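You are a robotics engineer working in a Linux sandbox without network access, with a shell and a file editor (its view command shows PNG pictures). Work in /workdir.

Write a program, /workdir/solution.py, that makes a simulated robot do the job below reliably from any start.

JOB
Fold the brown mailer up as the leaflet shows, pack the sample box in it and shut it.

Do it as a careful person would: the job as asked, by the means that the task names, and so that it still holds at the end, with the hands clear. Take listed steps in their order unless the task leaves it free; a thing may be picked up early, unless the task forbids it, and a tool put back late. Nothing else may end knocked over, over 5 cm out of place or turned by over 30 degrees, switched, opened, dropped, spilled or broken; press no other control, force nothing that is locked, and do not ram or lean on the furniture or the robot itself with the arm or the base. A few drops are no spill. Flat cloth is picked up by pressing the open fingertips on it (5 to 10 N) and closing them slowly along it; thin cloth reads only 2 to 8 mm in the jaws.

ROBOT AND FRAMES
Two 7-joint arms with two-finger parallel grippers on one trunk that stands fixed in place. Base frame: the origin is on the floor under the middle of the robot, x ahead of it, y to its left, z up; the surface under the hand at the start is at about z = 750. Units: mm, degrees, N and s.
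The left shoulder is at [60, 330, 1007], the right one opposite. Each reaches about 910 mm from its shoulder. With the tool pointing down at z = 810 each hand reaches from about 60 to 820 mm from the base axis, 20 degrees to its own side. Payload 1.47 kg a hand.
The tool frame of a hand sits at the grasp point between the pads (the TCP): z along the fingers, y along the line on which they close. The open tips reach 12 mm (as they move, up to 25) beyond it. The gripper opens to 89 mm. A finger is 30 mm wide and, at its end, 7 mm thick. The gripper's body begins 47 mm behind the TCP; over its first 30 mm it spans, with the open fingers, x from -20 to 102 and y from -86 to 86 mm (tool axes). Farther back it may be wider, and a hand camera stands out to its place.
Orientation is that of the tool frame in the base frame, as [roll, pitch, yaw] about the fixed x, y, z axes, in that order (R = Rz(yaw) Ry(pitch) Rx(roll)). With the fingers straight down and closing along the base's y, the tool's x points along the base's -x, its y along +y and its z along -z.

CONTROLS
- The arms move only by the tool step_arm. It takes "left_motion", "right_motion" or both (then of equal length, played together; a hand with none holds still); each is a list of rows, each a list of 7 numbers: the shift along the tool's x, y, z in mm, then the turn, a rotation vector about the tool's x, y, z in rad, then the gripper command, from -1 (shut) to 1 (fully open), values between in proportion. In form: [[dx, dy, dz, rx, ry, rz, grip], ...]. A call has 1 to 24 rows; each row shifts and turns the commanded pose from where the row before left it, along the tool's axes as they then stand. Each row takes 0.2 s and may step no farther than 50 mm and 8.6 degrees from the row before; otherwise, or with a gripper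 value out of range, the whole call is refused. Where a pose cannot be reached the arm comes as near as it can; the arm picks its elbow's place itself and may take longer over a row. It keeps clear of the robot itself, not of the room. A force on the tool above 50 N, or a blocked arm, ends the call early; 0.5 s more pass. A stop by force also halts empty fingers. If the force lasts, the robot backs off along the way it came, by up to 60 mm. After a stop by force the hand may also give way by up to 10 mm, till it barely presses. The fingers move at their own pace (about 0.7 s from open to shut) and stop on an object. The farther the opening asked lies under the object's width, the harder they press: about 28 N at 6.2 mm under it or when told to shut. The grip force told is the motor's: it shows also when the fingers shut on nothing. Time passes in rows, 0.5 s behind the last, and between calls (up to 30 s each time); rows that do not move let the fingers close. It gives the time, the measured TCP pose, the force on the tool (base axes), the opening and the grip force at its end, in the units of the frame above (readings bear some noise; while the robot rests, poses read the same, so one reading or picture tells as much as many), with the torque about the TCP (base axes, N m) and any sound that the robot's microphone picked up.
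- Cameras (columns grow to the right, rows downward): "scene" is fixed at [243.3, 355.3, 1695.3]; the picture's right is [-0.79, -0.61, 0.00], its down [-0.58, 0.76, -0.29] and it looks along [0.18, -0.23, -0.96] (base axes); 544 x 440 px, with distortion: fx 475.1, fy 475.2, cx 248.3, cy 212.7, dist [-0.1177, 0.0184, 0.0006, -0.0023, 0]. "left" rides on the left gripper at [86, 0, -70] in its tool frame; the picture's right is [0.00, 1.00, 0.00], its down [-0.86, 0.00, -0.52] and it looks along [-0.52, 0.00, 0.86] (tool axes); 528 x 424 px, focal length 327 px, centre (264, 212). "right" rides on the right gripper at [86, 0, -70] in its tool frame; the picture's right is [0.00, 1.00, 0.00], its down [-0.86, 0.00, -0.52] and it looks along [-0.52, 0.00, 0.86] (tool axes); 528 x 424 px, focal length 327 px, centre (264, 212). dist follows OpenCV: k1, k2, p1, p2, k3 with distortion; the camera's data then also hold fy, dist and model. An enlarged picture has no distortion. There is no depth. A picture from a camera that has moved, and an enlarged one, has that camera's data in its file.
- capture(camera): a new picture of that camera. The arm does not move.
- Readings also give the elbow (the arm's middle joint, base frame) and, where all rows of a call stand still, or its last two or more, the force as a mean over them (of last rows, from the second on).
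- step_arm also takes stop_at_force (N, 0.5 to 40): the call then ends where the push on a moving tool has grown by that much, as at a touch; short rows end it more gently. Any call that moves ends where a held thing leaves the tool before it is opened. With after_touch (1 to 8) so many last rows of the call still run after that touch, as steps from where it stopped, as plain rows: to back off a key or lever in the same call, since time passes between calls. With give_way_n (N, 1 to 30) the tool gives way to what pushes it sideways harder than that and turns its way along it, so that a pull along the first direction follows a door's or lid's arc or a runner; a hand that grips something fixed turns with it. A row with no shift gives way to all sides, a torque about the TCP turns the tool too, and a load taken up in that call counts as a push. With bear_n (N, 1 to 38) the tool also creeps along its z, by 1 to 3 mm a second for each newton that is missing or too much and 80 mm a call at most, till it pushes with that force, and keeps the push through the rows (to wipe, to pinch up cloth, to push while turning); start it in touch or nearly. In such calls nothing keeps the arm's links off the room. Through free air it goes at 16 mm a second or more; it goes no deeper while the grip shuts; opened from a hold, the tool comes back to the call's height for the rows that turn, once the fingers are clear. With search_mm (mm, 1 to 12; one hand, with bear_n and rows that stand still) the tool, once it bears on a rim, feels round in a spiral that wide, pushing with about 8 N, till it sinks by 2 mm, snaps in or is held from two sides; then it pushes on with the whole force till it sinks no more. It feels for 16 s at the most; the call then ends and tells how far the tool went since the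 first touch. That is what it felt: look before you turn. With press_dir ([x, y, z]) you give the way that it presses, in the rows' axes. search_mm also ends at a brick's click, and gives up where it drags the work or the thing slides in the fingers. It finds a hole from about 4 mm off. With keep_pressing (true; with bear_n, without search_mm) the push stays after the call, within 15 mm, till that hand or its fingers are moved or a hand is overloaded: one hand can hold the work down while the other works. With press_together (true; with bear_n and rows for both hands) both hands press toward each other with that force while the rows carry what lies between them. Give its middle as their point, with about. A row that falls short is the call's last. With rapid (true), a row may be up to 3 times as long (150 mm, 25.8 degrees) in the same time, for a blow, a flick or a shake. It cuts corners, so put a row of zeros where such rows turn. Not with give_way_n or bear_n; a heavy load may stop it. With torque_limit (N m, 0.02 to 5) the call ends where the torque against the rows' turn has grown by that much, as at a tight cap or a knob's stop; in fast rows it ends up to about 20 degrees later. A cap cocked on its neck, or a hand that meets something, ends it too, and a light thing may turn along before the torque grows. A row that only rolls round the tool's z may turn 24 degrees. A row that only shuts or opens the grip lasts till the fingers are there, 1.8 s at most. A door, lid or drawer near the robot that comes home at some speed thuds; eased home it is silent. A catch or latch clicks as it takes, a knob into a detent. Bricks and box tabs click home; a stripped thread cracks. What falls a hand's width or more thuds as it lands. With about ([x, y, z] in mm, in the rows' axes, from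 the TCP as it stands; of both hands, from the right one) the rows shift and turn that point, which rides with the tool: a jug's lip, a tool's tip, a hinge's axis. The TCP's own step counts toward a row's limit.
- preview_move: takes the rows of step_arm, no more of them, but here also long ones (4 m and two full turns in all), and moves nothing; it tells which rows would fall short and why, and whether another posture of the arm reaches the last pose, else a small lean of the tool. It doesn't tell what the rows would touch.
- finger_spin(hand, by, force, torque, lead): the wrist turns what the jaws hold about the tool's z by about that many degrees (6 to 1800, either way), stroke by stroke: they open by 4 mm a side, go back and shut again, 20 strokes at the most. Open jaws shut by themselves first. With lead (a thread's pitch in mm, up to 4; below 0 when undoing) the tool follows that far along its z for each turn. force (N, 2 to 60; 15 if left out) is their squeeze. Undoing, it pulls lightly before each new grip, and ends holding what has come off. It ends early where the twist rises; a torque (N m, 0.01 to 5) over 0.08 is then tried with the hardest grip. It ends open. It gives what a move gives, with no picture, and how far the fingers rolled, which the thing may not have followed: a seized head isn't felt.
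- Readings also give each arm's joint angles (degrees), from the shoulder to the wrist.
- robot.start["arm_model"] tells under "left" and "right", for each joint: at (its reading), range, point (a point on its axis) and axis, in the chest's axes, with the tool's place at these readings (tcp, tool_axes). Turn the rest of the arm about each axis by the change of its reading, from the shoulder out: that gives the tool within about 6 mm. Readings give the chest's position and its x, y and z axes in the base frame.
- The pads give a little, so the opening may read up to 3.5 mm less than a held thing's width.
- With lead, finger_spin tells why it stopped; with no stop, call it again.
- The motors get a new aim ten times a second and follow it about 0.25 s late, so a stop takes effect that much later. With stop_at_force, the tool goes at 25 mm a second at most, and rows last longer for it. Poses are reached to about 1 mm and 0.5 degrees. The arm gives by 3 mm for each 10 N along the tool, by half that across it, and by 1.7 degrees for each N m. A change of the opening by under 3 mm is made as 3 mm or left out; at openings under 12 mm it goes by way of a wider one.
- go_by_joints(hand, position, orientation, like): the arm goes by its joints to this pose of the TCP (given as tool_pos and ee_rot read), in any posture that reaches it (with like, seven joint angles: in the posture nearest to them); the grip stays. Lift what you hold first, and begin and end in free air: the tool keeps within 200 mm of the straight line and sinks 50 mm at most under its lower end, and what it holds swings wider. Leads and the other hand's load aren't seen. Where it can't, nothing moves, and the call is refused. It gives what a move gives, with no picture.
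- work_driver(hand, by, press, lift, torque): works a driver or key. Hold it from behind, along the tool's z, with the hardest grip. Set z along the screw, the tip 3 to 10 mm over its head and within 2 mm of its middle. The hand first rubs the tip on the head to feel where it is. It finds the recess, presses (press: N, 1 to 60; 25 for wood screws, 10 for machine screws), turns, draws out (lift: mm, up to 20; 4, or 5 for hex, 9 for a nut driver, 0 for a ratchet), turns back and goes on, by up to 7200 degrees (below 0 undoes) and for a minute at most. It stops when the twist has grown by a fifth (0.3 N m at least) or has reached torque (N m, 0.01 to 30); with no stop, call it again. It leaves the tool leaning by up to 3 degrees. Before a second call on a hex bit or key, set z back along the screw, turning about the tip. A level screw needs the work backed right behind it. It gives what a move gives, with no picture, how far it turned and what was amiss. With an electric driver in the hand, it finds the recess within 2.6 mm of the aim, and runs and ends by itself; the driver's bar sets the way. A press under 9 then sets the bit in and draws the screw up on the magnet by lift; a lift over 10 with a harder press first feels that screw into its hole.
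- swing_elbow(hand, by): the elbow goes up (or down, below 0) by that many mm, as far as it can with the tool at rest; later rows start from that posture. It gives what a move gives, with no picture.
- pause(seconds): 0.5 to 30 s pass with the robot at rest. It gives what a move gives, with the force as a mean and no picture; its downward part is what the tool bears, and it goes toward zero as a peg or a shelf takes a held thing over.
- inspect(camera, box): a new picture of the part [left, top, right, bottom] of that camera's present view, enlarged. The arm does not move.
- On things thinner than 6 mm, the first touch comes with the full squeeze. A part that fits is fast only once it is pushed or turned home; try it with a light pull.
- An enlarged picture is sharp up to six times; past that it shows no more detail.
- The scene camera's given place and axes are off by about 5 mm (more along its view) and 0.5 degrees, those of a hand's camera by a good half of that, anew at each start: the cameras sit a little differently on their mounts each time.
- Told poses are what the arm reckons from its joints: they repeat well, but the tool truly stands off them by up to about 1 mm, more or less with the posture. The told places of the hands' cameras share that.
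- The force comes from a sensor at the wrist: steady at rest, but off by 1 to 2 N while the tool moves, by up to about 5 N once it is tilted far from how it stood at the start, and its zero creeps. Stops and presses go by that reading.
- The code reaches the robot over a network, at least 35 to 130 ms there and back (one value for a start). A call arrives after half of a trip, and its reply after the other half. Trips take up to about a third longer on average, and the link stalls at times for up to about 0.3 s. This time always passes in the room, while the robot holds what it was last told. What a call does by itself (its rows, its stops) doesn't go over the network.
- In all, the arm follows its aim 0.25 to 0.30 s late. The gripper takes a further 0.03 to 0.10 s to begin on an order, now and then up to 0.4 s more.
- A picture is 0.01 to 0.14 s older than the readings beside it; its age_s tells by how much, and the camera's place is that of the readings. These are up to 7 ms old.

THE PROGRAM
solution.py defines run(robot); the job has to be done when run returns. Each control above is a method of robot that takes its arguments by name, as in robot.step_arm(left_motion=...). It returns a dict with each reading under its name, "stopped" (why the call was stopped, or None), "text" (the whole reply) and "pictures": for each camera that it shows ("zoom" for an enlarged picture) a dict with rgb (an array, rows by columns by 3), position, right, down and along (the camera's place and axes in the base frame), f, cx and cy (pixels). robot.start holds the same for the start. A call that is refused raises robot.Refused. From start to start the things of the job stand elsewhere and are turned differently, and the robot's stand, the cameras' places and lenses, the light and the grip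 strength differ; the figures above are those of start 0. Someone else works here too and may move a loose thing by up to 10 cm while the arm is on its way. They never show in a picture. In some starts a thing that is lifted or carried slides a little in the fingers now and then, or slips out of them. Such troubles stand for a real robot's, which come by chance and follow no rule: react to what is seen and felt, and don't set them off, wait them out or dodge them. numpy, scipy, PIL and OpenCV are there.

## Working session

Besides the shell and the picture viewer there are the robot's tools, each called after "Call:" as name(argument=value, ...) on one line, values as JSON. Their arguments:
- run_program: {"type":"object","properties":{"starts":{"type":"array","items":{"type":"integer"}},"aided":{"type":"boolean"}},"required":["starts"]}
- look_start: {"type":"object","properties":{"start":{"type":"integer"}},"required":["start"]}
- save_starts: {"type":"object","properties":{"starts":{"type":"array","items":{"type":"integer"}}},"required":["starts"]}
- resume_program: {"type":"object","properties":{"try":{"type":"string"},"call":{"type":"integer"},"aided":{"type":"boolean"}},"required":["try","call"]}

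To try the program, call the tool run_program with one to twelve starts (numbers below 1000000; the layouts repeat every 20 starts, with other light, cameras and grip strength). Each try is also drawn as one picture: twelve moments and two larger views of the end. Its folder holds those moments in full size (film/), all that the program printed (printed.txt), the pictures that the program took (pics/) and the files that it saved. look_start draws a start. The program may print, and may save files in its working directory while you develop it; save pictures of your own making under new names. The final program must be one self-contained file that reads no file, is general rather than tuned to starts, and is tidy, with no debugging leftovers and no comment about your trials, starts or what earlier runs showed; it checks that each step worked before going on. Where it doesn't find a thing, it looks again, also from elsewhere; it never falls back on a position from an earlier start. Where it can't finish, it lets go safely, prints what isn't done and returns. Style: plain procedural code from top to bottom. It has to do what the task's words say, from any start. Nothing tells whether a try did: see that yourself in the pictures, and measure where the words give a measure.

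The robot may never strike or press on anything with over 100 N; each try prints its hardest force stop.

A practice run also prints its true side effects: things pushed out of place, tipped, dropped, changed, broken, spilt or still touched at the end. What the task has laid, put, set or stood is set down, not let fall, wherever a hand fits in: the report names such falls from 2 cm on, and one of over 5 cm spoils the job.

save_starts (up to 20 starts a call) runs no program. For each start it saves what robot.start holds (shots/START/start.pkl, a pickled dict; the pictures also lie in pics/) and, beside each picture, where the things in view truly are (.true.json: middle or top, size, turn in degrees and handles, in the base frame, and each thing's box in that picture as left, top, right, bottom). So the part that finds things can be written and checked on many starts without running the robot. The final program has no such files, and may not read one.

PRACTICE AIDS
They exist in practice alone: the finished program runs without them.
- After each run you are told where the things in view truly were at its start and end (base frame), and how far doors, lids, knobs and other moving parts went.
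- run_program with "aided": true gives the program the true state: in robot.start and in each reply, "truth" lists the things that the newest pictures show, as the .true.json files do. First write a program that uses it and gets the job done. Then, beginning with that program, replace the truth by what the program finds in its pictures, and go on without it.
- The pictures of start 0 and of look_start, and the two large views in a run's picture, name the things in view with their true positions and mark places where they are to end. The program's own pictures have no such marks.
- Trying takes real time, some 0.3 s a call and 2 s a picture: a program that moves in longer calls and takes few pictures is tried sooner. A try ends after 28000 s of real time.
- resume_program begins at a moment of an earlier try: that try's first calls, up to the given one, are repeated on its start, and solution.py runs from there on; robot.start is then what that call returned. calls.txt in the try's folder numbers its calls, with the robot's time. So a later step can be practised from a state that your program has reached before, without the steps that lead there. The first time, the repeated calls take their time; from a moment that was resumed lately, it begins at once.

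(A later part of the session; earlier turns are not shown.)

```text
truly, parts that move: brown mailer left back ear turns from 90 (shut) to 0 (open) degrees: 0 at the start, -51.9 to 162.4 on the way, 89.5 at the end; brown mailer left lid wing turns from 90 (shut) to 0 (open) degrees: 0 at the start, 0 to 163.8 on the way, 97.4 at the end; brown mailer left outer wall turns from 90 (shut) to 0 (open) degrees: -0 at the start, -0 to 90.5 on the way, 89.5 at the end; brown mailer left wall top turns from 90 (shut) to 0 (open) degrees: 0 at the start, -0.8 to 98.4 on the way, 87 at the end; brown mailer left inner wall turns from 90 (shut) to 0 (open) degrees: 0 at the start, 0 to 109.9 on the way, 92.2 at the end; brown mailer back wall turns from 90 (shut) to 0 (open) degrees: -0 at the start, -0 to 154 on the way, 91.2 at the end; brown mailer lid turns from 90 (shut) to 0 (open) degrees: -0 at the start, -63.8 to 91.3 on the way, 91.3 at the end; brown mailer left front ear turns from 90 (shut) to 0 (open) degrees: -0 at the start, -65.6 to 160.9 on the way, 89.5 at the end
The mailer is folded, packed and shut.

start 103: the program ran to its end; ended at 1480 s after 663 calls; force stops 0; side effects: none; picture: runs/086_start103/film.png
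truly, at the start (base frame, mm): brown mailer middle [466.0, 36.0, 751.0], turned -64.0 degrees; sample box middle [401.0, -293.0, 763.0], turned -13.0 degrees; brown mailer inside top [469.0, 37.0, 753.0], turned -64.0 degrees; brown mailer left outer wall middle [411.0, 148.0, 751.0], turned to -0.0 degrees (shut 90.0, open 0.0); brown mailer left wall top middle [398.0, 175.0, 751.0], turned to 0.0 degrees (shut 90.0, open 0.0); brown mailer left back ear middle [487.0, 179.0, 751.0], turned to 0.0 degrees (shut 90.0, open 0.0); brown mailer left inner wall middle [386.0, 202.0, 751.0], turned to 0.0 degrees (shut 90.0, open 0.0); brown mailer right inner wall middle [545.0, -130.0, 751.0], turned to 0.0 degrees (shut 90.0, open 0.0); brown mailer right front ear middle [444.0, -107.0, 751.0], turned to -0.0 degrees (shut 90.0, open 0.0); brown mailer left front ear middle [340.0, 108.0, 751.0], turned to -0.0 degrees (shut 90.0, open 0.0); brown mailer back wall middle [541.0, 72.0, 751.0], turned to -0.0 degrees (shut 90.0, open 0.0); brown mailer right wall top middle [533.0, -104.0, 751.0], turned to 0.0 degrees (shut 90.0, open 0.0); brown mailer left lid wing middle [569.0, 203.0, 751.0], turned to 0.0 degrees (shut 90.0, open 0.0); brown mailer front wall middle [391.0, 0.0, 751.0], turned to 0.0 degrees (shut 90.0, open 0.0); brown mailer right outer wall middle [520.0, -77.0, 751.0], turned to -0.0 degrees (shut 90.0, open 0.0); brown mailer lid middle [614.0, 107.0, 751.0], turned to -0.0 degrees (shut 90.0, open 0.0)
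truly, at the end (base frame, mm): brown mailer left wall top middle [444.0, 94.0, 805.0], turned to 88.6 degrees (shut 90.0, open 0.0); brown mailer right wall top middle [443.0, -96.0, 805.0], turned to 88.2 degrees (shut 90.0, open 0.0); brown mailer left outer wall middle [444.0, 97.0, 778.0], turned to 89.5 degrees (shut 90.0, open 0.0); brown mailer left lid wing middle [444.0, 83.0, 783.0], turned to 97.8 degrees (shut 90.0, open 0.0); brown mailer right outer wall middle [443.0, -100.0, 778.0], turned to 89.5 degrees (shut 90.0, open 0.0); brown mailer right lid wing middle [443.0, -86.0, 783.0], turned to 96.1 degrees (shut 90.0, open 0.0); brown mailer left inner wall middle [444.0, 90.0, 779.0], turned to 90.6 degrees (shut 90.0, open 0.0); brown mailer right inner wall middle [443.0, -93.0, 779.0], turned to 91.0 degrees (shut 90.0, open 0.0); brown mailer lid middle [444.0, -1.0, 802.0], turned to 91.2 degrees (shut 90.0, open 0.0); brown mailer front wall middle [386.0, -1.0, 778.0], turned to 89.3 degrees (shut 90.0, open 0.0); brown mailer tuck flap middle [389.0, -1.0, 777.0], turned to 88.3 degrees (shut 90.0, open 0.0); brown mailer back wall middle [499.0, -2.0, 778.0], turned to 91.2 degrees (shut 90.0, open 0.0)
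truly, parts that move: brown mailer left outer wall turns from 90 (shut) to 0 (open) degrees: -0 at the start, -0 to 90.5 on the way, 89.5 at the end; brown mailer left wall top turns from 90 (shut) to 0 (open) degrees: 0 at the start, -0.8 to 98.9 on the way, 88.6 at the end; brown mailer left back ear turns from 90 (shut) to 0 (open) degrees: 0 at the start, -64.5 to 163.3 on the way, 89.6 at the end; brown mailer left inner wall turns from 90 (shut) to 0 (open) degrees: 0 at the start, 0 to 107.9 on the way, 90.6 at the end; brown mailer right inner wall turns from 90 (shut) to 0 (open) degrees: 0 at the start, 0 to 107.1 on the way, 91 at the end; brown mailer right front ear turns from 90 (shut) to 0 (open) degrees: -0 at the start, -58.4 to 163.3 on the way, 89.5 at the end; brown mailer left front ear turns from 90 (shut) to 0 (open) degrees: -0 at the start, -58.4 to 161.5 on the way, 89.6 at the end; brown mailer back wall turns from 90 (shut) to 0 (open) degrees: -0 at the start, -0 to 157.8 on the way, 91.2 at the end
The mailer is folded, packed and shut.

start 104: the program ran to its end; ended at 1469 s after 676 calls; force stops 0; side effects: none; picture: runs/086_start104/film.png
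truly, at the start (base frame, mm): brown mailer middle [469.0, 116.0, 751.0], turned -60.0 degrees; sample box middle [531.0, -179.0, 763.0], turned 111.0 degrees; brown mailer inside top [473.0, 118.0, 753.0], turned -60.0 degrees; brown mailer left wall top middle [392.0, 251.0, 751.0], turned to 0.0 degrees (shut 90.0, open 0.0); brown mailer left outer wall middle [407.0, 225.0, 751.0], turned to -0.0 degrees (shut 90.0, open 0.0); brown mailer left inner wall middle [378.0, 276.0, 751.0], turned to 0.0 degrees (shut 90.0, open 0.0); brown mailer right front ear middle [458.0, -28.0, 751.0], turned to -0.0 degrees (shut 90.0, open 0.0); brown mailer left front ear middle [339.0, 179.0, 751.0], turned to -0.0 degrees (shut 90.0, open 0.0); brown mailer left back ear middle [481.0, 261.0, 751.0], turned to 0.0 degrees (shut 90.0, open 0.0); brown mailer right inner wall middle [561.0, -43.0, 751.0], turned to 0.0 degrees (shut 90.0, open 0.0); brown mailer right wall top middle [546.0, -18.0, 751.0], turned to 0.0 degrees (shut 90.0, open 0.0); brown mailer right outer wall middle [532.0, 8.0, 751.0], turned to -0.0 degrees (shut 90.0, open 0.0); brown mailer front wall middle [398.0, 75.0, 751.0], turned to 0.0 degrees (shut 90.0, open 0.0); brown mailer left lid wing middle [560.0, 291.0, 751.0], turned to 0.0 degrees (shut 90.0, open 0.0); brown mailer back wall middle [542.0, 158.0, 751.0], turned to -0.0 degrees (shut 90.0, open 0.0); brown mailer lid middle [612.0, 198.0, 751.0], turned to -0.0 degrees (shut 90.0, open 0.0)
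truly, at the end (base frame, mm): brown mailer right wall top middle [442.0, -96.0, 805.0], turned to 88.4 degrees (shut 90.0, open 0.0); brown mailer left wall top middle [443.0, 94.0, 805.0], turned to 87.3 degrees (shut 90.0, open 0.0); brown mailer right outer wall middle [442.0, -99.0, 778.0], turned to 89.5 degrees (shut 90.0, open 0.0); brown mailer right lid wing middle [442.0, -86.0, 783.0], turned to 95.7 degrees (shut 90.0, open 0.0); brown mailer left outer wall middle [443.0, 98.0, 778.0], turned to 89.5 degrees (shut 90.0, open 0.0); brown mailer left lid wing middle [443.0, 84.0, 783.0], turned to 97.3 degrees (shut 90.0, open 0.0); brown mailer right inner wall middle [442.0, -92.0, 779.0], turned to 90.8 degrees (shut 90.0, open 0.0); brown mailer left inner wall middle [443.0, 91.0, 779.0], turned to 91.9 degrees (shut 90.0, open 0.0); brown mailer lid middle [443.0, -1.0, 802.0], turned to 91.2 degrees (shut 90.0, open 0.0); brown mailer front wall middle [386.0, 0.0, 778.0], turned to 89.3 degrees (shut 90.0, open 0.0); brown mailer tuck flap middle [389.0, 0.0, 777.0], turned to 88.3 degrees (shut 90.0, open 0.0); brown mailer back wall middle [499.0, -1.0, 778.0], turned to 91.2 degrees (shut 90.0, open 0.0)
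truly, parts that move: brown mailer left wall top turns from 90 (shut) to 0 (open) degrees: 0 at the start, -0.7 to 98.6 on the way, 87.3 at the end; brown mailer left outer wall turns from 90 (shut) to 0 (open) degrees: -0 at the start, -0 to 90.5 on the way, 89.5 at the end; brown mailer left inner wall turns from 90 (shut) to 0 (open) degrees: 0 at the start, 0 to 109.5 on the way, 91.9 at the end; brown mailer right front ear turns from 90 (shut) to 0 (open) degrees: -0 at the start, -60.8 to 162.5 on the way, 89.5 at the end; brown mailer left front ear turns from 90 (shut) to 0 (open) degrees: -0 at the start, -60.8 to 161.8 on the way, 89.5 at the end; brown mailer left back ear turns from 90 (shut) to 0 (open) degrees: 0 at the start, -63.8 to 162 on the way, 89.5 at the end; brown mailer right inner wall turns from 90 (shut) to 0 (open) degrees: 0 at the start, 0 to 106.9 on the way, 90.8 at the end; brown mailer right wall top turns from 90 (shut) to 0 (open) degrees: 0 at the start, -0.7 to 98.7 on the way, 88.4 at the end
The mailer is folded, packed and shut.

start 105: the program ran to its end; ended at 1585 s after 719 calls; force stops 1, the hardest at 50 N; side effects: none; picture: runs/086_start105/film.png
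truly, at the start (base frame, mm): brown mailer middle [377.0, 111.0, 751.0], turned -19.0 degrees; sample box middle [356.0, -122.0, 763.0], turned -164.0 degrees; brown mailer inside top [378.0, 114.0, 753.0], turned -19.0 degrees; brown mailer lid middle [430.0, 266.0, 751.0], turned to -0.0 degrees (shut 90.0, open 0.0); brown mailer left lid wing middle [330.0, 302.0, 751.0], turned to 0.0 degrees (shut 90.0, open 0.0); brown mailer back wall middle [404.0, 189.0, 751.0], turned to -0.0 degrees (shut 90.0, open 0.0); brown mailer left back ear middle [290.0, 226.0, 751.0], turned to 0.0 degrees (shut 90.0, open 0.0); brown mailer tuck flap middle [455.0, 340.0, 751.0], turned to -0.0 degrees (shut 90.0, open 0.0); brown mailer right lid wing middle [531.0, 234.0, 751.0], turned to 0.0 degrees (shut 90.0, open 0.0); brown mailer right front ear middle [464.0, -5.0, 751.0], turned to -0.0 degrees (shut 90.0, open 0.0); brown mailer left outer wall middle [259.0, 151.0, 751.0], turned to -0.0 degrees (shut 90.0, open 0.0); brown mailer front wall middle [350.0, 32.0, 751.0], turned to 0.0 degrees (shut 90.0, open 0.0); brown mailer right back ear middle [517.0, 150.0, 751.0], turned to 0.0 degrees (shut 90.0, open 0.0); brown mailer left wall top middle [230.0, 160.0, 751.0], turned to -0.0 degrees (shut 90.0, open 0.0); brown mailer left inner wall middle [203.0, 170.0, 751.0], turned to -0.0 degrees (shut 90.0, open 0.0); brown mailer right outer wall middle [495.0, 71.0, 751.0], turned to -0.0 degrees (shut 90.0, open 0.0)
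truly, at the end (base frame, mm): brown mailer left wall top middle [376.0, 95.0, 805.0], turned to 88.8 degrees (shut 90.0, open 0.0); brown mailer right wall top middle [378.0, -96.0, 804.0], turned to 92.2 degrees (shut 90.0, open 0.0); brown mailer left outer wall middle [376.0, 98.0, 778.0], turned to 89.5 degrees (shut 90.0, open 0.0); brown mailer left lid wing middle [376.0, 84.0, 783.0], turned to 96.4 degrees (shut 90.0, open 0.0); brown mailer left inner wall middle [376.0, 91.0, 779.0], turned to 90.4 degrees (shut 90.0, open 0.0); brown mailer right outer wall middle [378.0, -99.0, 778.0], turned to 89.5 degrees (shut 90.0, open 0.0); brown mailer right lid wing middle [378.0, -85.0, 783.0], turned to 96.9 degrees (shut 90.0, open 0.0); brown mailer right inner wall middle [378.0, -92.0, 778.0], turned to 87.0 degrees (shut 90.0, open 0.0); brown mailer lid middle [377.0, 0.0, 802.0], turned to 91.3 degrees (shut 90.0, open 0.0); brown mailer front wall middle [320.0, -1.0, 778.0], turned to 89.3 degrees (shut 90.0, open 0.0); brown mailer tuck flap middle [323.0, -1.0, 777.0], turned to 88.2 degrees (shut 90.0, open 0.0); brown mailer back wall middle [433.0, 0.0, 778.0], turned to 91.1 degrees (shut 90.0, open 0.0)
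truly, parts that move: brown mailer lid turns from 90 (shut) to 0 (open) degrees: -0 at the start, -63.8 to 91.3 on the way, 91.3 at the end; brown mailer left lid wing turns from 90 (shut) to 0 (open) degrees: 0 at the start, 0 to 161.7 on the way, 96.4 at the end; brown mailer back wall turns from 90 (shut) to 0 (open) degrees: -0 at the start, -0 to 156.1 on the way, 91.1 at the end; brown mailer left back ear turns from 90 (shut) to 0 (open) degrees: 0 at the start, -58.9 to 160.3 on the way, 89.5 at the end; brown mailer tuck flap turns from 90 (shut) to 0 (open) degrees: -0 at the start, -0.1 to 112.7 on the way, 88.2 at the end; brown mailer right lid wing turns from 90 (shut) to 0 (open) degrees: 0 at the start, 0 to 161.8 on the way, 96.9 at the end; brown mailer right front ear turns from 90 (shut) to 0 (open) degrees: -0 at the start, -54.3 to 163.6 on the way, 89.5 at the end; brown mailer left outer wall turns from 90 (shut) to 0 (open) degrees: -0 at the start, -0 to 90.5 on the way, 89.5 at the end
The mailer is folded, packed and shut.

start 106: the program ran to its end; ended at 1527 s after 701 calls; force stops 0; side effects: none; picture: runs/086_start106/film.png
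truly, at the start (base frame, mm): brown mailer middle [360.0, 218.0, 751.0], turned -51.0 degrees; sample box middle [530.0, -96.0, 763.0], turned -57.0 degrees; brown mailer inside top [363.0, 221.0, 753.0], turned -51.0 degrees; brown mailer left lid wing middle [424.0, 405.0, 751.0], turned to 0.0 degrees (shut 90.0, open 0.0); brown mailer left back ear middle [350.0, 363.0, 751.0], turned to 0.0 degrees (shut 90.0, open 0.0); brown mailer right front ear middle [371.0, 74.0, 751.0], turned to -0.0 degrees (shut 90.0, open 0.0); brown mailer lid middle [489.0, 321.0, 751.0], turned to -0.0 degrees (shut 90.0, open 0.0); brown mailer tuck flap middle [550.0, 369.0, 751.0], turned to -0.0 degrees (shut 90.0, open 0.0); brown mailer right inner wall middle [475.0, 74.0, 751.0], turned to 0.0 degrees (shut 90.0, open 0.0); brown mailer right wall top middle [457.0, 97.0, 751.0], turned to 0.0 degrees (shut 90.0, open 0.0); brown mailer right outer wall middle [438.0, 121.0, 751.0], turned to -0.0 degrees (shut 90.0, open 0.0); brown mailer back wall middle [425.0, 270.0, 751.0], turned to -0.0 degrees (shut 90.0, open 0.0); brown mailer left wall top middle [264.0, 339.0, 751.0], turned to 0.0 degrees (shut 90.0, open 0.0); brown mailer left outer wall middle [282.0, 316.0, 751.0], turned to -0.0 degrees (shut 90.0, open 0.0); brown mailer left inner wall middle [245.0, 362.0, 751.0], turned to 0.0 degrees (shut 90.0, open 0.0); brown mailer front wall middle [295.0, 167.0, 751.0], turned to 0.0 degrees (shut 90.0, open 0.0)
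truly, at the end (base frame, mm): brown mailer right wall top middle [361.0, -97.0, 804.0], turned to 90.9 degrees (shut 90.0, open 0.0); brown mailer left wall top middle [360.0, 93.0, 805.0], turned to 89.2 degrees (shut 90.0, open 0.0); brown mailer right outer wall middle [361.0, -100.0, 778.0], turned to 89.5 degrees (shut 90.0, open 0.0); brown mailer right lid wing middle [361.0, -87.0, 783.0], turned to 96.2 degrees (shut 90.0, open 0.0); brown mailer left outer wall middle [360.0, 97.0, 778.0], turned to 89.5 degrees (shut 90.0, open 0.0); brown mailer left lid wing middle [360.0, 83.0, 783.0], turned to 96.6 degrees (shut 90.0, open 0.0); brown mailer left inner wall middle [360.0, 90.0, 779.0], turned to 90.0 degrees (shut 90.0, open 0.0); brown mailer right inner wall middle [361.0, -93.0, 778.0], turned to 88.3 degrees (shut 90.0, open 0.0); brown mailer lid middle [361.0, -2.0, 802.0], turned to 91.3 degrees (shut 90.0, open 0.0); brown mailer front wall middle [304.0, -2.0, 778.0], turned to 89.4 degrees (shut 90.0, open 0.0); brown mailer tuck flap middle [307.0, -2.0, 777.0], turned to 88.2 degrees (shut 90.0, open 0.0); brown mailer back wall middle [417.0, -2.0, 778.0], turned to 91.1 degrees (shut 90.0, open 0.0)
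truly, parts that move: brown mailer left lid wing turns from 90 (shut) to 0 (open) degrees: 0 at the start, 0 to 162.6 on the way, 96.6 at the end; brown mailer left back ear turns from 90 (shut) to 0 (open) degrees: 0 at the start, -64.2 to 161.5 on the way, 89.5 at the end; brown mailer right front ear turns from 90 (shut) to 0 (open) degrees: -0 at the start, -48.9 to 163.5 on the way, 89.5 at the end; brown mailer lid turns from 90 (shut) to 0 (open) degrees: -0 at the start, -64.6 to 91.3 on the way, 91.3 at the end; brown mailer tuck flap turns from 90 (shut) to 0 (open) degrees: -0 at the start, -0 to 112.1 on the way, 88.2 at the end; brown mailer right inner wall turns from 90 (shut) to 0 (open) degrees: 0 at the start, 0 to 109.5 on the way, 88.3 at the end; brown mailer right wall top turns from 90 (shut) to 0 (open) degrees: 0 at the start, -0.7 to 98.7 on the way, 90.9 at the end; brown mailer right outer wall turns from 90 (shut) to 0 (open) degrees: -0 at the start, -0 to 90.6 on the way, 89.5 at the end
The mailer is folded, packed and shut.

start 107: the program ran to its end; ended at 1488 s after 682 calls; force stops 0; side effects: none; picture: runs/086_start107/film.png
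truly, at the start (base frame, mm): brown mailer middle [503.0, 19.0, 751.0], turned -44.0 degrees; sample box middle [392.0, -195.0, 763.0], turned -42.0 degrees; brown mailer inside top [506.0, 22.0, 753.0], turned -44.0 degrees; brown mailer left outer wall middle [414.0, 107.0, 751.0], turned to -0.0 degrees (shut 90.0, open 0.0); brown mailer left back ear middle [475.0, 161.0, 751.0], turned to 0.0 degrees (shut 90.0, open 0.0); brown mailer left wall top middle [393.0, 128.0, 751.0], turned to 0.0 degrees (shut 90.0, open 0.0); brown mailer left inner wall middle [372.0, 148.0, 751.0], turned to 0.0 degrees (shut 90.0, open 0.0); brown mailer left front ear middle [361.0, 45.0, 751.0], turned to -0.0 degrees (shut 90.0, open 0.0); brown mailer back wall middle [562.0, 79.0, 751.0], turned to -0.0 degrees (shut 90.0, open 0.0); brown mailer left lid wing middle [544.0, 212.0, 751.0], turned to 0.0 degrees (shut 90.0, open 0.0); brown mailer front wall middle [445.0, -40.0, 751.0], turned to 0.0 degrees (shut 90.0, open 0.0); brown mailer lid middle [619.0, 137.0, 751.0], turned to -0.0 degrees (shut 90.0, open 0.0); brown mailer right front ear middle [532.0, -123.0, 751.0], turned to -0.0 degrees (shut 90.0, open 0.0); brown mailer right inner wall middle [635.0, -110.0, 751.0], turned to 0.0 degrees (shut 90.0, open 0.0); brown mailer right wall top middle [614.0, -89.0, 751.0], turned to 0.0 degrees (shut 90.0, open 0.0); brown mailer tuck flap middle [673.0, 192.0, 751.0], turned to -0.0 degrees (shut 90.0, open 0.0)
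truly, at the end (base frame, mm): brown mailer right wall top middle [438.0, -94.0, 805.0], turned to 88.1 degrees (shut 90.0, open 0.0); brown mailer left wall top middle [444.0, 96.0, 805.0], turned to 88.0 degrees (shut 90.0, open 0.0); brown mailer right outer wall middle [438.0, -97.0, 778.0], turned to 89.5 degrees (shut 90.0, open 0.0); brown mailer right lid wing middle [438.0, -84.0, 783.0], turned to 95.8 degrees (shut 90.0, open 0.0); brown mailer right inner wall middle [438.0, -90.0, 779.0], turned to 91.1 degrees (shut 90.0, open 0.0); brown mailer left lid wing middle [444.0, 86.0, 783.0], turned to 95.3 degrees (shut 90.0, open 0.0); brown mailer left outer wall middle [444.0, 100.0, 778.0], turned to 89.5 degrees (shut 90.0, open 0.0); brown mailer left inner wall middle [444.0, 93.0, 779.0], turned to 91.3 degrees (shut 90.0, open 0.0); brown mailer lid middle [442.0, 1.0, 802.0], turned to 91.3 degrees (shut 90.0, open 0.0); brown mailer front wall middle [384.0, 3.0, 778.0], turned to 89.3 degrees (shut 90.0, open 0.0); brown mailer tuck flap middle [387.0, 3.0, 777.0], turned to 88.2 degrees (shut 90.0, open 0.0); brown mailer back wall middle [497.0, -1.0, 778.0], turned to 91.1 degrees (shut 90.0, open 0.0)
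truly, parts that move: brown mailer left outer wall turns from 90 (shut) to 0 (open) degrees: -0 at the start, -0 to 90.7 on the way, 89.5 at the end; brown mailer left back ear turns from 90 (shut) to 0 (open) degrees: 0 at the start, -61.5 to 159.6 on the way, 89.5 at the end; brown mailer left wall top turns from 90 (shut) to 0 (open) degrees: 0 at the start, -0.7 to 98.7 on the way, 88 at the end; brown mailer left inner wall turns from 90 (shut) to 0 (open) degrees: 0 at the start, 0 to 110 on the way, 91.3 at the end; brown mailer left front ear turns from 90 (shut) to 0 (open) degrees: -0 at the start, -66 to 163.8 on the way, 89.5 at the end; brown mailer back wall turns from 90 (shut) to 0 (open) degrees: -0 at the start, -0 to 156.9 on the way, 91.1 at the end; brown mailer left lid wing turns from 90 (shut) to 0 (open) degrees: 0 at the start, 0 to 159.9 on the way, 95.3 at the end; brown mailer front wall turns from 90 (shut) to 0 (open) degrees: 0 at the start, 0 to 156.9 on the way, 89.3 at the end
The mailer is folded, packed and shut.

start 108: the program ran to its end; ended at 1475 s after 682 calls; force stops 1, the hardest at 50 N; side effects: none; picture: runs/086_start108/film.png
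truly, at the start (base frame, mm): brown mailer middle [426.0, 170.0, 751.0], turned -138.0 degrees; sample box middle [314.0, -115.0, 763.0], turned -4.0 degrees; brown mailer inside top [428.0, 167.0, 753.0], turned -138.0 degrees; brown mailer right lid wing middle [459.0, -24.0, 751.0], turned to 0.0 degrees (shut 90.0, open 0.0); brown mailer tuck flap middle [589.0, -9.0, 751.0], turned to -0.0 degrees (shut 90.0, open 0.0); brown mailer lid middle [537.0, 49.0, 751.0], turned to -0.0 degrees (shut 90.0, open 0.0); brown mailer right back ear middle [392.0, 29.0, 751.0], turned to 0.0 degrees (shut 90.0, open 0.0); brown mailer back wall middle [482.0, 109.0, 751.0], turned to -0.0 degrees (shut 90.0, open 0.0); brown mailer front wall middle [370.0, 231.0, 751.0], turned to 0.0 degrees (shut 90.0, open 0.0); brown mailer left front ear middle [459.0, 311.0, 751.0], turned to -0.0 degrees (shut 90.0, open 0.0); brown mailer right outer wall middle [333.0, 86.0, 751.0], turned to -0.0 degrees (shut 90.0, open 0.0); brown mailer right wall top middle [311.0, 65.0, 751.0], turned to 0.0 degrees (shut 90.0, open 0.0); brown mailer right inner wall middle [290.0, 46.0, 751.0], turned to 0.0 degrees (shut 90.0, open 0.0); brown mailer left lid wing middle [616.0, 119.0, 751.0], turned to 0.0 degrees (shut 90.0, open 0.0); brown mailer left outer wall middle [518.0, 254.0, 751.0], turned to -0.0 degrees (shut 90.0, open 0.0); brown mailer right front ear middle [282.0, 150.0, 751.0], turned to -0.0 degrees (shut 90.0, open 0.0)
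truly, at the end (base frame, mm): brown mailer left wall top middle [385.0, 93.0, 804.0], turned to 91.1 degrees (shut 90.0, open 0.0); brown mailer right wall top middle [382.0, -97.0, 804.0], turned to 90.8 degrees (shut 90.0, open 0.0); brown mailer left lid wing middle [385.0, 83.0, 783.0], turned to 96.2 degrees (shut 90.0, open 0.0); brown mailer left outer wall middle [385.0, 97.0, 778.0], turned to 89.5 degrees (shut 90.0, open 0.0); brown mailer right outer wall middle [382.0, -100.0, 778.0], turned to 89.5 degrees (shut 90.0, open 0.0); brown mailer right lid wing middle [382.0, -87.0, 783.0], turned to 95.4 degrees (shut 90.0, open 0.0); brown mailer left inner wall middle [385.0, 89.0, 778.0], turned to 88.1 degrees (shut 90.0, open 0.0); brown mailer right inner wall middle [382.0, -93.0, 778.0], turned to 88.5 degrees (shut 90.0, open 0.0); brown mailer lid middle [384.0, -2.0, 802.0], turned to 91.3 degrees (shut 90.0, open 0.0); brown mailer front wall middle [327.0, -1.0, 778.0], turned to 89.3 degrees (shut 90.0, open 0.0); brown mailer tuck flap middle [330.0, -1.0, 777.0], turned to 88.2 degrees (shut 90.0, open 0.0); brown mailer back wall middle [440.0, -3.0, 778.0], turned to 91.1 degrees (shut 90.0, open 0.0)
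truly, parts that move: brown mailer right lid wing turns from 90 (shut) to 0 (open) degrees: 0 at the start, 0 to 159.7 on the way, 95.4 at the end; brown mailer tuck flap turns from 90 (shut) to 0 (open) degrees: -0 at the start, -0.2 to 112.7 on the way, 88.2 at the end; brown mailer lid turns from 90 (shut) to 0 (open) degrees: -0 at the start, -63.7 to 91.3 on the way, 91.3 at the end; brown mailer right back ear turns from 90 (shut) to 0 (open) degrees: 0 at the start, -59.8 to 158.8 on the way, 89.5 at the end; brown mailer back wall turns from 90 (shut) to 0 (open) degrees: -0 at the start, -0 to 156.4 on the way, 91.1 at the end; brown mailer front wall turns from 90 (shut) to 0 (open) degrees: 0 at the start, 0 to 155.5 on the way, 89.3 at the end; brown mailer left front ear turns from 90 (shut) to 0 (open) degrees: -0 at the start, -61 to 162 on the way, 89.5 at the end; brown mailer right outer wall turns from 90 (shut) to 0 (open) degrees: -0 at the start, -0 to 90.6 on the way, 89.5 at the end
The mailer is folded, packed and shut.

start 109: the program ran to its end; ended at 1503 s after 686 calls; force stops 0; side effects: none; picture: runs/086_start109/film.png
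truly, at the start (base frame, mm): brown mailer middle [459.0, 78.0, 751.0], turned -111.0 degrees; sample box middle [510.0, -204.0, 763.0], turned 107.0 degrees; brown mailer inside top [463.0, 77.0, 753.0], turned -111.0 degrees; brown mailer right inner wall middle [394.0, -94.0, 751.0], turned to 0.0 degrees (shut 90.0, open 0.0); brown mailer right wall top middle [404.0, -67.0, 751.0], turned to 0.0 degrees (shut 90.0, open 0.0); brown mailer right back ear middle [493.0, -63.0, 751.0], turned to 0.0 degrees (shut 90.0, open 0.0); brown mailer right outer wall middle [415.0, -39.0, 751.0], turned to -0.0 degrees (shut 90.0, open 0.0); brown mailer front wall middle [381.0, 107.0, 751.0], turned to 0.0 degrees (shut 90.0, open 0.0); brown mailer left front ear middle [425.0, 219.0, 751.0], turned to -0.0 degrees (shut 90.0, open 0.0); brown mailer right lid wing middle [576.0, -80.0, 751.0], turned to 0.0 degrees (shut 90.0, open 0.0); brown mailer left outer wall middle [503.0, 195.0, 751.0], turned to -0.0 degrees (shut 90.0, open 0.0); brown mailer left wall top middle [513.0, 223.0, 751.0], turned to 0.0 degrees (shut 90.0, open 0.0); brown mailer right front ear middle [340.0, -5.0, 751.0], turned to -0.0 degrees (shut 90.0, open 0.0); brown mailer left inner wall middle [524.0, 250.0, 751.0], turned to 0.0 degrees (shut 90.0, open 0.0); brown mailer left back ear middle [577.0, 161.0, 751.0], turned to 0.0 degrees (shut 90.0, open 0.0); brown mailer back wall middle [537.0, 49.0, 751.0], turned to -0.0 degrees (shut 90.0, open 0.0)
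truly, at the end (base frame, mm): brown mailer left wall top middle [446.0, 95.0, 805.0], turned to 87.0 degrees (shut 90.0, open 0.0); brown mailer right wall top middle [441.0, -95.0, 805.0], turned to 86.8 degrees (shut 90.0, open 0.0); brown mailer left lid wing middle [446.0, 85.0, 783.0], turned to 97.0 degrees (shut 90.0, open 0.0); brown mailer left outer wall middle [446.0, 98.0, 778.0], turned to 89.5 degrees (shut 90.0, open 0.0); brown mailer right outer wall middle [441.0, -99.0, 778.0], turned to 89.5 degrees (shut 90.0, open 0.0); brown mailer right lid wing middle [442.0, -85.0, 783.0], turned to 95.6 degrees (shut 90.0, open 0.0); brown mailer left inner wall middle [446.0, 91.0, 779.0], turned to 92.2 degrees (shut 90.0, open 0.0); brown mailer right inner wall middle [442.0, -91.0, 779.0], turned to 92.4 degrees (shut 90.0, open 0.0); brown mailer lid middle [444.0, 0.0, 802.0], turned to 91.2 degrees (shut 90.0, open 0.0); brown mailer front wall middle [387.0, 1.0, 778.0], turned to 89.3 degrees (shut 90.0, open 0.0); brown mailer tuck flap middle [390.0, 1.0, 777.0], turned to 88.3 degrees (shut 90.0, open 0.0); brown mailer back wall middle [500.0, -1.0, 778.0], turned to 91.2 degrees (shut 90.0, open 0.0)
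truly, parts that move: brown mailer right inner wall turns from 90 (shut) to 0 (open) degrees: 0 at the start, 0 to 107.9 on the way, 92.4 at the end; brown mailer right wall top turns from 90 (shut) to 0 (open) degrees: 0 at the start, -0.7 to 98.7 on the way, 86.8 at the end; brown mailer right back ear turns from 90 (shut) to 0 (open) degrees: 0 at the start, -57.4 to 159.7 on the way, 89.5 at the end; brown mailer right outer wall turns from 90 (shut) to 0 (open) degrees: -0 at the start, -0 to 90.6 on the way, 89.5 at the end; brown mailer front wall turns from 90 (shut) to 0 (open) degrees: 0 at the start, 0 to 157.5 on the way, 89.3 at the end; brown mailer left front ear turns from 90 (shut) to 0 (open) degrees: -0 at the start, -68 to 161.8 on the way, 89.6 at the end; brown mailer right lid wing turns from 90 (shut) to 0 (open) degrees: 0 at the start, 0 to 159.8 on the way, 95.6 at the end; brown mailer left outer wall turns from 90 (shut) to 0 (open) degrees: -0 at the start, -0 to 90.5 on the way, 89.5 at the end
The mailer is folded, packed and shut.
```

```bash
cd /workdir && cp solution.py bak/final_086.py && rm -rf bak/src_086 && cp -r src bak/src_086 && for s in 100 105 108; do echo == $s; cat runs/086_start$s/printed.txt; grep -n -i -E "limit|50 N" runs/086_start$s/calls.txt | cut -c1-250; done; sed -n 1,5p runs/086_start100/calls.txt | cut -c1-300; for s in 101 102 103 104 106 107 109; do cat runs/086_start$s/printed.txt; done
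```

```text
== 100
The mailer is folded, packed and shut.
== 105
The mailer is folded, packed and shut.
== 108
The mailer is folded, packed and shut.
1 0.8 s step_arm
2 6.8 s go_by_joints
3 8.3 s step_arm
4 9.1 s step_arm
5 10.9 s go_by_joints
The mailer is folded, packed and shut.
The mailer is folded, packed and shut.
The mailer is folded, packed and shut.
The mailer is folded, packed and shut.
The mailer is folded, packed and shut.
The mailer is folded, packed and shut.
The mailer is folded, packed and shut.
```

View /workdir/runs/086_start105/film.png

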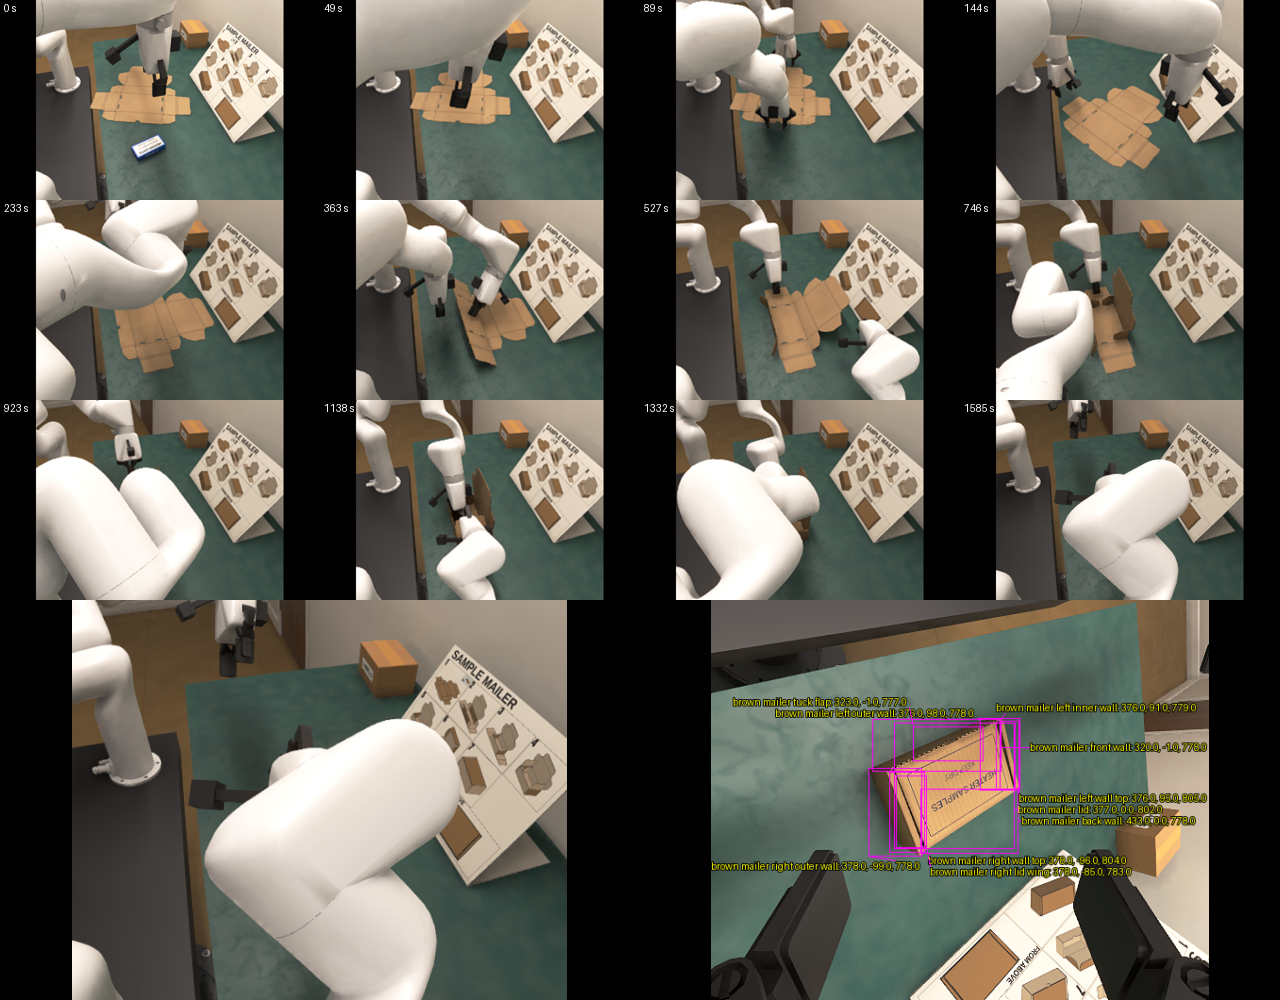

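```bash
cd /workdir && ls runs/086_start100 runs/086_start100/pics | head -30; awk '{print $4,$5,$6}' runs/086_start100/calls.txt | sort | uniq -c; for s in 100 105 108; do echo == $s; grep -n "pause" runs/086_start$s/calls.txt | awk '{t=$2; print $1,t}' | tr '\n' ';'; echo; done
```

```text
runs/086_start100:
calls.txt
film
film.png
pics
printed.txt
solution.py

runs/086_start100/pics:
000_left.json
000_left.png
000_right.json
000_right.png
000_scene.json
000_scene.png
010_left.json
010_left.png
011_right.json
011_right.png
016_left.json
016_left.png
017_right.json
017_right.png
022_right.json
022_right.png
043_left.json
043_left.png
044_right.json
044_right.png
048_left.json
     56 capture  
     96 go_by_joints  
     49 pause  
    480 step_arm  
== 100
7:7 13.5;12:12 17.4;33:33 54.8;38:38 58.7;43:43 62.9;81:81 140.2;88:88 152.1;91:91 158.2;94:94 161.6;98:98 170.0;101:101 176.2;104:104 179.5;131:131 241.0;142:142 265.7;155:155 299.2;165:165 320.0;179:179 348.5;201:201 414.2;203:203 418.1;217:217 439.2;239:239 506.8;250:250 527.6;267:267 574.3;276:276 608.8;287:287 626.9;305:305 674.5;314:314 706.8;325:325 725.5;356:356 782.2;383:383 849.3;394:394 869.1;420:420 918.1;425:425 941.1;427:427 945.4;441:441 968.0;475:475 1038.7;492:492 1074.5;496:496 1082.6;516:516 1118.5;533:533 1177.3;544:544 1198.5;560:560 1256.4;571:571 1276.8;588:588 1319.3;600:600 1340.4;607:607 1346.7;631:631 1388.8;664:664 1468.1;675:675 1493.7;
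== 105
7:7 8.7;12:12 12.6;32:32 50.4;37:37 54.3;42:42 58.2;78:78 128.7;112:112 198.3;119:119 210.2;122:122 216.3;125:125 219.7;129:129 227.9;132:132 234.0;135:135 237.4;162:162 299.5;173:173 324.8;186:186 358.4;196:196 379.4;210:210 409.0;231:231 473.6;233:233 476.9;247:247 498.7;270:270 568.1;281:281 588.6;299:299 636.3;308:308 671.0;319:319 689.5;336:336 735.7;345:345 769.2;356:356 788.2;387:387 843.9;414:414 910.8;416:416 915.2;430:430 937.8;457:457 1004.5;459:459 1009.1;473:473 1031.6;491:491 1072.8;511:511 1109.6;529:529 1147.8;534:534 1157.0;554:554 1193.5;571:571 1254.2;582:582 1274.6;598:598 1332.1;609:609 1352.8;626:626 1394.8;638:638 1415.1;645:645 1421.4;670:670 1464.9;702:702 1543.9;713:713 1569.1;
== 108
7:7 8.7;12:12 12.4;32:32 49.2;37:37 52.9;42:42 56.6;80:80 134.7;87:87 146.0;90:90 152.0;93:93 155.2;97:97 163.2;100:100 169.2;103:103 172.4;129:129 232.5;140:140 256.9;153:153 289.5;163:163 309.9;177:177 338.5;199:199 403.7;201:201 406.9;214:214 426.1;236:236 492.7;247:247 512.8;264:264 557.6;273:273 589.3;284:284 606.7;301:301 653.3;310:310 685.1;321:321 702.4;352:352 755.7;381:381 824.6;383:383 828.9;397:397 850.8;422:422 897.1;429:429 907.5;434:434 930.2;445:445 949.3;479:479 1017.5;498:498 1057.8;518:518 1092.7;534:534 1149.3;545:545 1170.7;562:562 1229.8;573:573 1249.8;590:590 1290.6;602:602 1310.7;609:609 1316.5;633:633 1358.3;665:665 1435.5;676:676 1460.2;
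```

```bash
cd /workdir && echo "do_job(r)" | dev/mk
```

```text
(no output)
```

Call:
run_program(starts=[100,105,108], aided=true)

```text
start 100: the program ran to its end; ended at 1485 s after 670 calls; force stops 0; side effects: none; picture: runs/087_start100/film.png
truly, at the start (base frame, mm): brown mailer middle [398.0, 281.0, 751.0], turned -93.0 degrees; sample box middle [438.0, -57.0, 763.0], turned -109.0 degrees; brown mailer inside top [402.0, 281.0, 753.0], turned -93.0 degrees; brown mailer right inner wall middle [389.0, 97.0, 751.0], turned to 0.0 degrees (shut 90.0, open 0.0); brown mailer right wall top middle [390.0, 127.0, 751.0], turned to 0.0 degrees (shut 90.0, open 0.0); brown mailer left inner wall middle [408.0, 465.0, 751.0], turned to 0.0 degrees (shut 90.0, open 0.0); brown mailer right back ear middle [474.0, 157.0, 751.0], turned to 0.0 degrees (shut 90.0, open 0.0); brown mailer left wall top middle [406.0, 436.0, 751.0], turned to 0.0 degrees (shut 90.0, open 0.0); brown mailer right outer wall middle [392.0, 156.0, 751.0], turned to -0.0 degrees (shut 90.0, open 0.0); brown mailer left outer wall middle [405.0, 406.0, 751.0], turned to -0.0 degrees (shut 90.0, open 0.0); brown mailer right lid wing middle [558.0, 166.0, 751.0], turned to 0.0 degrees (shut 90.0, open 0.0); brown mailer left front ear middle [323.0, 405.0, 751.0], turned to -0.0 degrees (shut 90.0, open 0.0); brown mailer left back ear middle [486.0, 396.0, 751.0], turned to 0.0 degrees (shut 90.0, open 0.0); brown mailer right front ear middle [310.0, 166.0, 751.0], turned to -0.0 degrees (shut 90.0, open 0.0); brown mailer left lid wing middle [569.0, 379.0, 751.0], turned to 0.0 degrees (shut 90.0, open 0.0); brown mailer back wall middle [481.0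, 277.0, 751.0], turned to -0.0 degrees (shut 90.0, open 0.0)
truly, at the end (base frame, mm): brown mailer left wall top middle [392.0, 93.0, 805.0], turned to 88.3 degrees (shut 90.0, open 0.0); brown mailer right wall top middle [400.0, -97.0, 805.0], turned to 88.0 degrees (shut 90.0, open 0.0); brown mailer left outer wall middle [392.0, 96.0, 778.0], turned to 89.5 degrees (shut 90.0, open 0.0); brown mailer left lid wing middle [392.0, 83.0, 783.0], turned to 94.9 degrees (shut 90.0, open 0.0); brown mailer right outer wall middle [400.0, -101.0, 778.0], turned to 89.5 degrees (shut 90.0, open 0.0); brown mailer right lid wing middle [399.0, -87.0, 783.0], turned to 97.3 degrees (shut 90.0, open 0.0); brown mailer left inner wall middle [392.0, 89.0, 779.0], turned to 90.9 degrees (shut 90.0, open 0.0); brown mailer right inner wall middle [399.0, -93.0, 779.0], turned to 91.3 degrees (shut 90.0, open 0.0); brown mailer lid middle [396.0, -2.0, 802.0], turned to 91.3 degrees (shut 90.0, open 0.0); brown mailer front wall middle [339.0, -4.0, 778.0], turned to 89.3 degrees (shut 90.0, open 0.0); brown mailer tuck flap middle [342.0, -4.0, 777.0], turned to 88.2 degrees (shut 90.0, open 0.0); brown mailer back wall middle [452.0, 0.0, 778.0], turned to 91.2 degrees (shut 90.0, open 0.0)
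truly, parts that move: brown mailer right inner wall turns from 90 (shut) to 0 (open) degrees: 0 at the start, 0 to 109.9 on the way, 91.3 at the end; brown mailer right wall top turns from 90 (shut) to 0 (open) degrees: 0 at the start, -0.8 to 98.9 on the way, 88 at the end; brown mailer left inner wall turns from 90 (shut) to 0 (open) degrees: 0 at the start, 0 to 109.7 on the way, 90.9 at the end; brown mailer right back ear turns from 90 (shut) to 0 (open) degrees: 0 at the start, -60.7 to 161.5 on the way, 89.5 at the end; brown mailer left wall top turns from 90 (shut) to 0 (open) degrees: 0 at the start, -0.7 to 98.5 on the way, 88.3 at the end; brown mailer right outer wall turns from 90 (shut) to 0 (open) degrees: -0 at the start, -0 to 90.6 on the way, 89.5 at the end; brown mailer left outer wall turns from 90 (shut) to 0 (open) degrees: -0 at the start, -0 to 90.5 on the way, 89.5 at the end; brown mailer right lid wing turns from 90 (shut) to 0 (open) degrees: 0 at the start, 0 to 162.5 on the way, 97.3 at the end
The mailer is folded, packed and shut.

start 105: the program ran to its end; ended at 1583 s after 721 calls; force stops 1, the hardest at 50 N; side effects: none; picture: runs/087_start105/film.png
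truly, at the start (base frame, mm): brown mailer middle [377.0, 111.0, 751.0], turned -19.0 degrees; sample box middle [356.0, -122.0, 763.0], turned -164.0 degrees; brown mailer inside top [378.0, 114.0, 753.0], turned -19.0 degrees; brown mailer lid middle [430.0, 266.0, 751.0], turned to -0.0 degrees (shut 90.0, open 0.0); brown mailer left lid wing middle [330.0, 302.0, 751.0], turned to 0.0 degrees (shut 90.0, open 0.0); brown mailer back wall middle [404.0, 189.0, 751.0], turned to -0.0 degrees (shut 90.0, open 0.0); brown mailer left back ear middle [290.0, 226.0, 751.0], turned to 0.0 degrees (shut 90.0, open 0.0); brown mailer tuck flap middle [455.0, 340.0, 751.0], turned to -0.0 degrees (shut 90.0, open 0.0); brown mailer right lid wing middle [531.0, 234.0, 751.0], turned to 0.0 degrees (shut 90.0, open 0.0); brown mailer right front ear middle [464.0, -5.0, 751.0], turned to -0.0 degrees (shut 90.0, open 0.0); brown mailer left outer wall middle [259.0, 151.0, 751.0], turned to -0.0 degrees (shut 90.0, open 0.0); brown mailer front wall middle [350.0, 32.0, 751.0], turned to 0.0 degrees (shut 90.0, open 0.0); brown mailer right back ear middle [517.0, 150.0, 751.0], turned to 0.0 degrees (shut 90.0, open 0.0); brown mailer left wall top middle [230.0, 160.0, 751.0], turned to -0.0 degrees (shut 90.0, open 0.0); brown mailer left inner wall middle [203.0, 170.0, 751.0], turned to -0.0 degrees (shut 90.0, open 0.0); brown mailer right outer wall middle [495.0, 71.0, 751.0], turned to -0.0 degrees (shut 90.0, open 0.0)
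truly, at the end (base frame, mm): brown mailer left wall top middle [376.0, 98.0, 804.0], turned to 92.6 degrees (shut 90.0, open 0.0); brown mailer right wall top middle [377.0, -93.0, 804.0], turned to 91.1 degrees (shut 90.0, open 0.0); brown mailer left lid wing middle [376.0, 87.0, 783.0], turned to 95.7 degrees (shut 90.0, open 0.0); brown mailer left outer wall middle [376.0, 101.0, 778.0], turned to 89.5 degrees (shut 90.0, open 0.0); brown mailer right outer wall middle [377.0, -96.0, 778.0], turned to 89.5 degrees (shut 90.0, open 0.0); brown mailer left inner wall middle [376.0, 94.0, 778.0], turned to 86.7 degrees (shut 90.0, open 0.0); brown mailer right lid wing middle [377.0, -82.0, 783.0], turned to 96.5 degrees (shut 90.0, open 0.0); brown mailer right inner wall middle [377.0, -89.0, 778.0], turned to 88.1 degrees (shut 90.0, open 0.0); brown mailer lid middle [377.0, 2.0, 802.0], turned to 91.3 degrees (shut 90.0, open 0.0); brown mailer front wall middle [320.0, 2.0, 778.0], turned to 89.3 degrees (shut 90.0, open 0.0); brown mailer tuck flap middle [323.0, 2.0, 777.0], turned to 88.2 degrees (shut 90.0, open 0.0); brown mailer back wall middle [432.0, 3.0, 778.0], turned to 91.1 degrees (shut 90.0, open 0.0)
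truly, parts that move: brown mailer lid turns from 90 (shut) to 0 (open) degrees: -0 at the start, -63.9 to 91.3 on the way, 91.3 at the end; brown mailer left lid wing turns from 90 (shut) to 0 (open) degrees: 0 at the start, 0 to 160.7 on the way, 95.7 at the end; brown mailer back wall turns from 90 (shut) to 0 (open) degrees: -0 at the start, -0 to 156.6 on the way, 91.1 at the end; brown mailer left back ear turns from 90 (shut) to 0 (open) degrees: 0 at the start, -60.5 to 160.7 on the way, 89.5 at the end; brown mailer tuck flap turns from 90 (shut) to 0 (open) degrees: -0 at the start, -0.1 to 112.9 on the way, 88.2 at the end; brown mailer right lid wing turns from 90 (shut) to 0 (open) degrees: 0 at the start, 0 to 161.6 on the way, 96.5 at the end; brown mailer right front ear turns from 90 (shut) to 0 (open) degrees: -0 at the start, -57.4 to 164.3 on the way, 89.5 at the end; brown mailer left outer wall turns from 90 (shut) to 0 (open) degrees: -0 at the start, -0 to 90.6 on the way, 89.5 at the end
The mailer is folded, packed and shut.

start 108: the program ran to its end; ended at 1465 s after 673 calls; force stops 0; side effects: none; picture: runs/087_start108/film.png
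truly, at the start (base frame, mm): brown mailer middle [426.0, 170.0, 751.0], turned -138.0 degrees; sample box middle [314.0, -115.0, 763.0], turned -4.0 degrees; brown mailer inside top [428.0, 167.0, 753.0], turned -138.0 degrees; brown mailer right lid wing middle [459.0, -24.0, 751.0], turned to 0.0 degrees (shut 90.0, open 0.0); brown mailer tuck flap middle [589.0, -9.0, 751.0], turned to -0.0 degrees (shut 90.0, open 0.0); brown mailer lid middle [537.0, 49.0, 751.0], turned to -0.0 degrees (shut 90.0, open 0.0); brown mailer right back ear middle [392.0, 29.0, 751.0], turned to 0.0 degrees (shut 90.0, open 0.0); brown mailer back wall middle [482.0, 109.0, 751.0], turned to -0.0 degrees (shut 90.0, open 0.0); brown mailer front wall middle [370.0, 231.0, 751.0], turned to 0.0 degrees (shut 90.0, open 0.0); brown mailer left front ear middle [459.0, 311.0, 751.0], turned to -0.0 degrees (shut 90.0, open 0.0); brown mailer right outer wall middle [333.0, 86.0, 751.0], turned to -0.0 degrees (shut 90.0, open 0.0); brown mailer right wall top middle [311.0, 65.0, 751.0], turned to 0.0 degrees (shut 90.0, open 0.0); brown mailer right inner wall middle [290.0, 46.0, 751.0], turned to 0.0 degrees (shut 90.0, open 0.0); brown mailer left lid wing middle [616.0, 119.0, 751.0], turned to 0.0 degrees (shut 90.0, open 0.0); brown mailer left outer wall middle [518.0, 254.0, 751.0], turned to -0.0 degrees (shut 90.0, open 0.0); brown mailer right front ear middle [282.0, 150.0, 751.0], turned to -0.0 degrees (shut 90.0, open 0.0)
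truly, at the end (base frame, mm): brown mailer left wall top middle [385.0, 94.0, 804.0], turned to 90.7 degrees (shut 90.0, open 0.0); brown mailer right wall top middle [385.0, -96.0, 804.0], turned to 90.8 degrees (shut 90.0, open 0.0); brown mailer left outer wall middle [385.0, 98.0, 778.0], turned to 89.5 degrees (shut 90.0, open 0.0); brown mailer left lid wing middle [385.0, 84.0, 783.0], turned to 96.7 degrees (shut 90.0, open 0.0); brown mailer right outer wall middle [385.0, -99.0, 778.0], turned to 89.5 degrees (shut 90.0, open 0.0); brown mailer right lid wing middle [385.0, -86.0, 783.0], turned to 96.5 degrees (shut 90.0, open 0.0); brown mailer left inner wall middle [385.0, 91.0, 778.0], turned to 88.5 degrees (shut 90.0, open 0.0); brown mailer right inner wall middle [385.0, -92.0, 778.0], turned to 88.4 degrees (shut 90.0, open 0.0); brown mailer lid middle [386.0, -1.0, 802.0], turned to 91.3 degrees (shut 90.0, open 0.0); brown mailer front wall middle [328.0, -1.0, 778.0], turned to 89.3 degrees (shut 90.0, open 0.0); brown mailer tuck flap middle [331.0, -1.0, 777.0], turned to 88.2 degrees (shut 90.0, open 0.0); brown mailer back wall middle [441.0, -1.0, 778.0], turned to 91.1 degrees (shut 90.0, open 0.0)
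truly, parts that move: brown mailer right lid wing turns from 90 (shut) to 0 (open) degrees: 0 at the start, 0 to 161 on the way, 96.5 at the end; brown mailer tuck flap turns from 90 (shut) to 0 (open) degrees: -0 at the start, -0.2 to 113.1 on the way, 88.2 at the end; brown mailer lid turns from 90 (shut) to 0 (open) degrees: -0 at the start, -64.3 to 91.3 on the way, 91.3 at the end; brown mailer right back ear turns from 90 (shut) to 0 (open) degrees: 0 at the start, -62.3 to 159.7 on the way, 89.5 at the end; brown mailer back wall turns from 90 (shut) to 0 (open) degrees: -0 at the start, -0 to 157.1 on the way, 91.1 at the end; brown mailer front wall turns from 90 (shut) to 0 (open) degrees: 0 at the start, 0 to 155.9 on the way, 89.3 at the end; brown mailer left front ear turns from 90 (shut) to 0 (open) degrees: -0 at the start, -63 to 161.9 on the way, 89.5 at the end; brown mailer right outer wall turns from 90 (shut) to 0 (open) degrees: -0 at the start, -0 to 90.6 on the way, 89.5 at the end
The mailer is folded, packed and shut.
```

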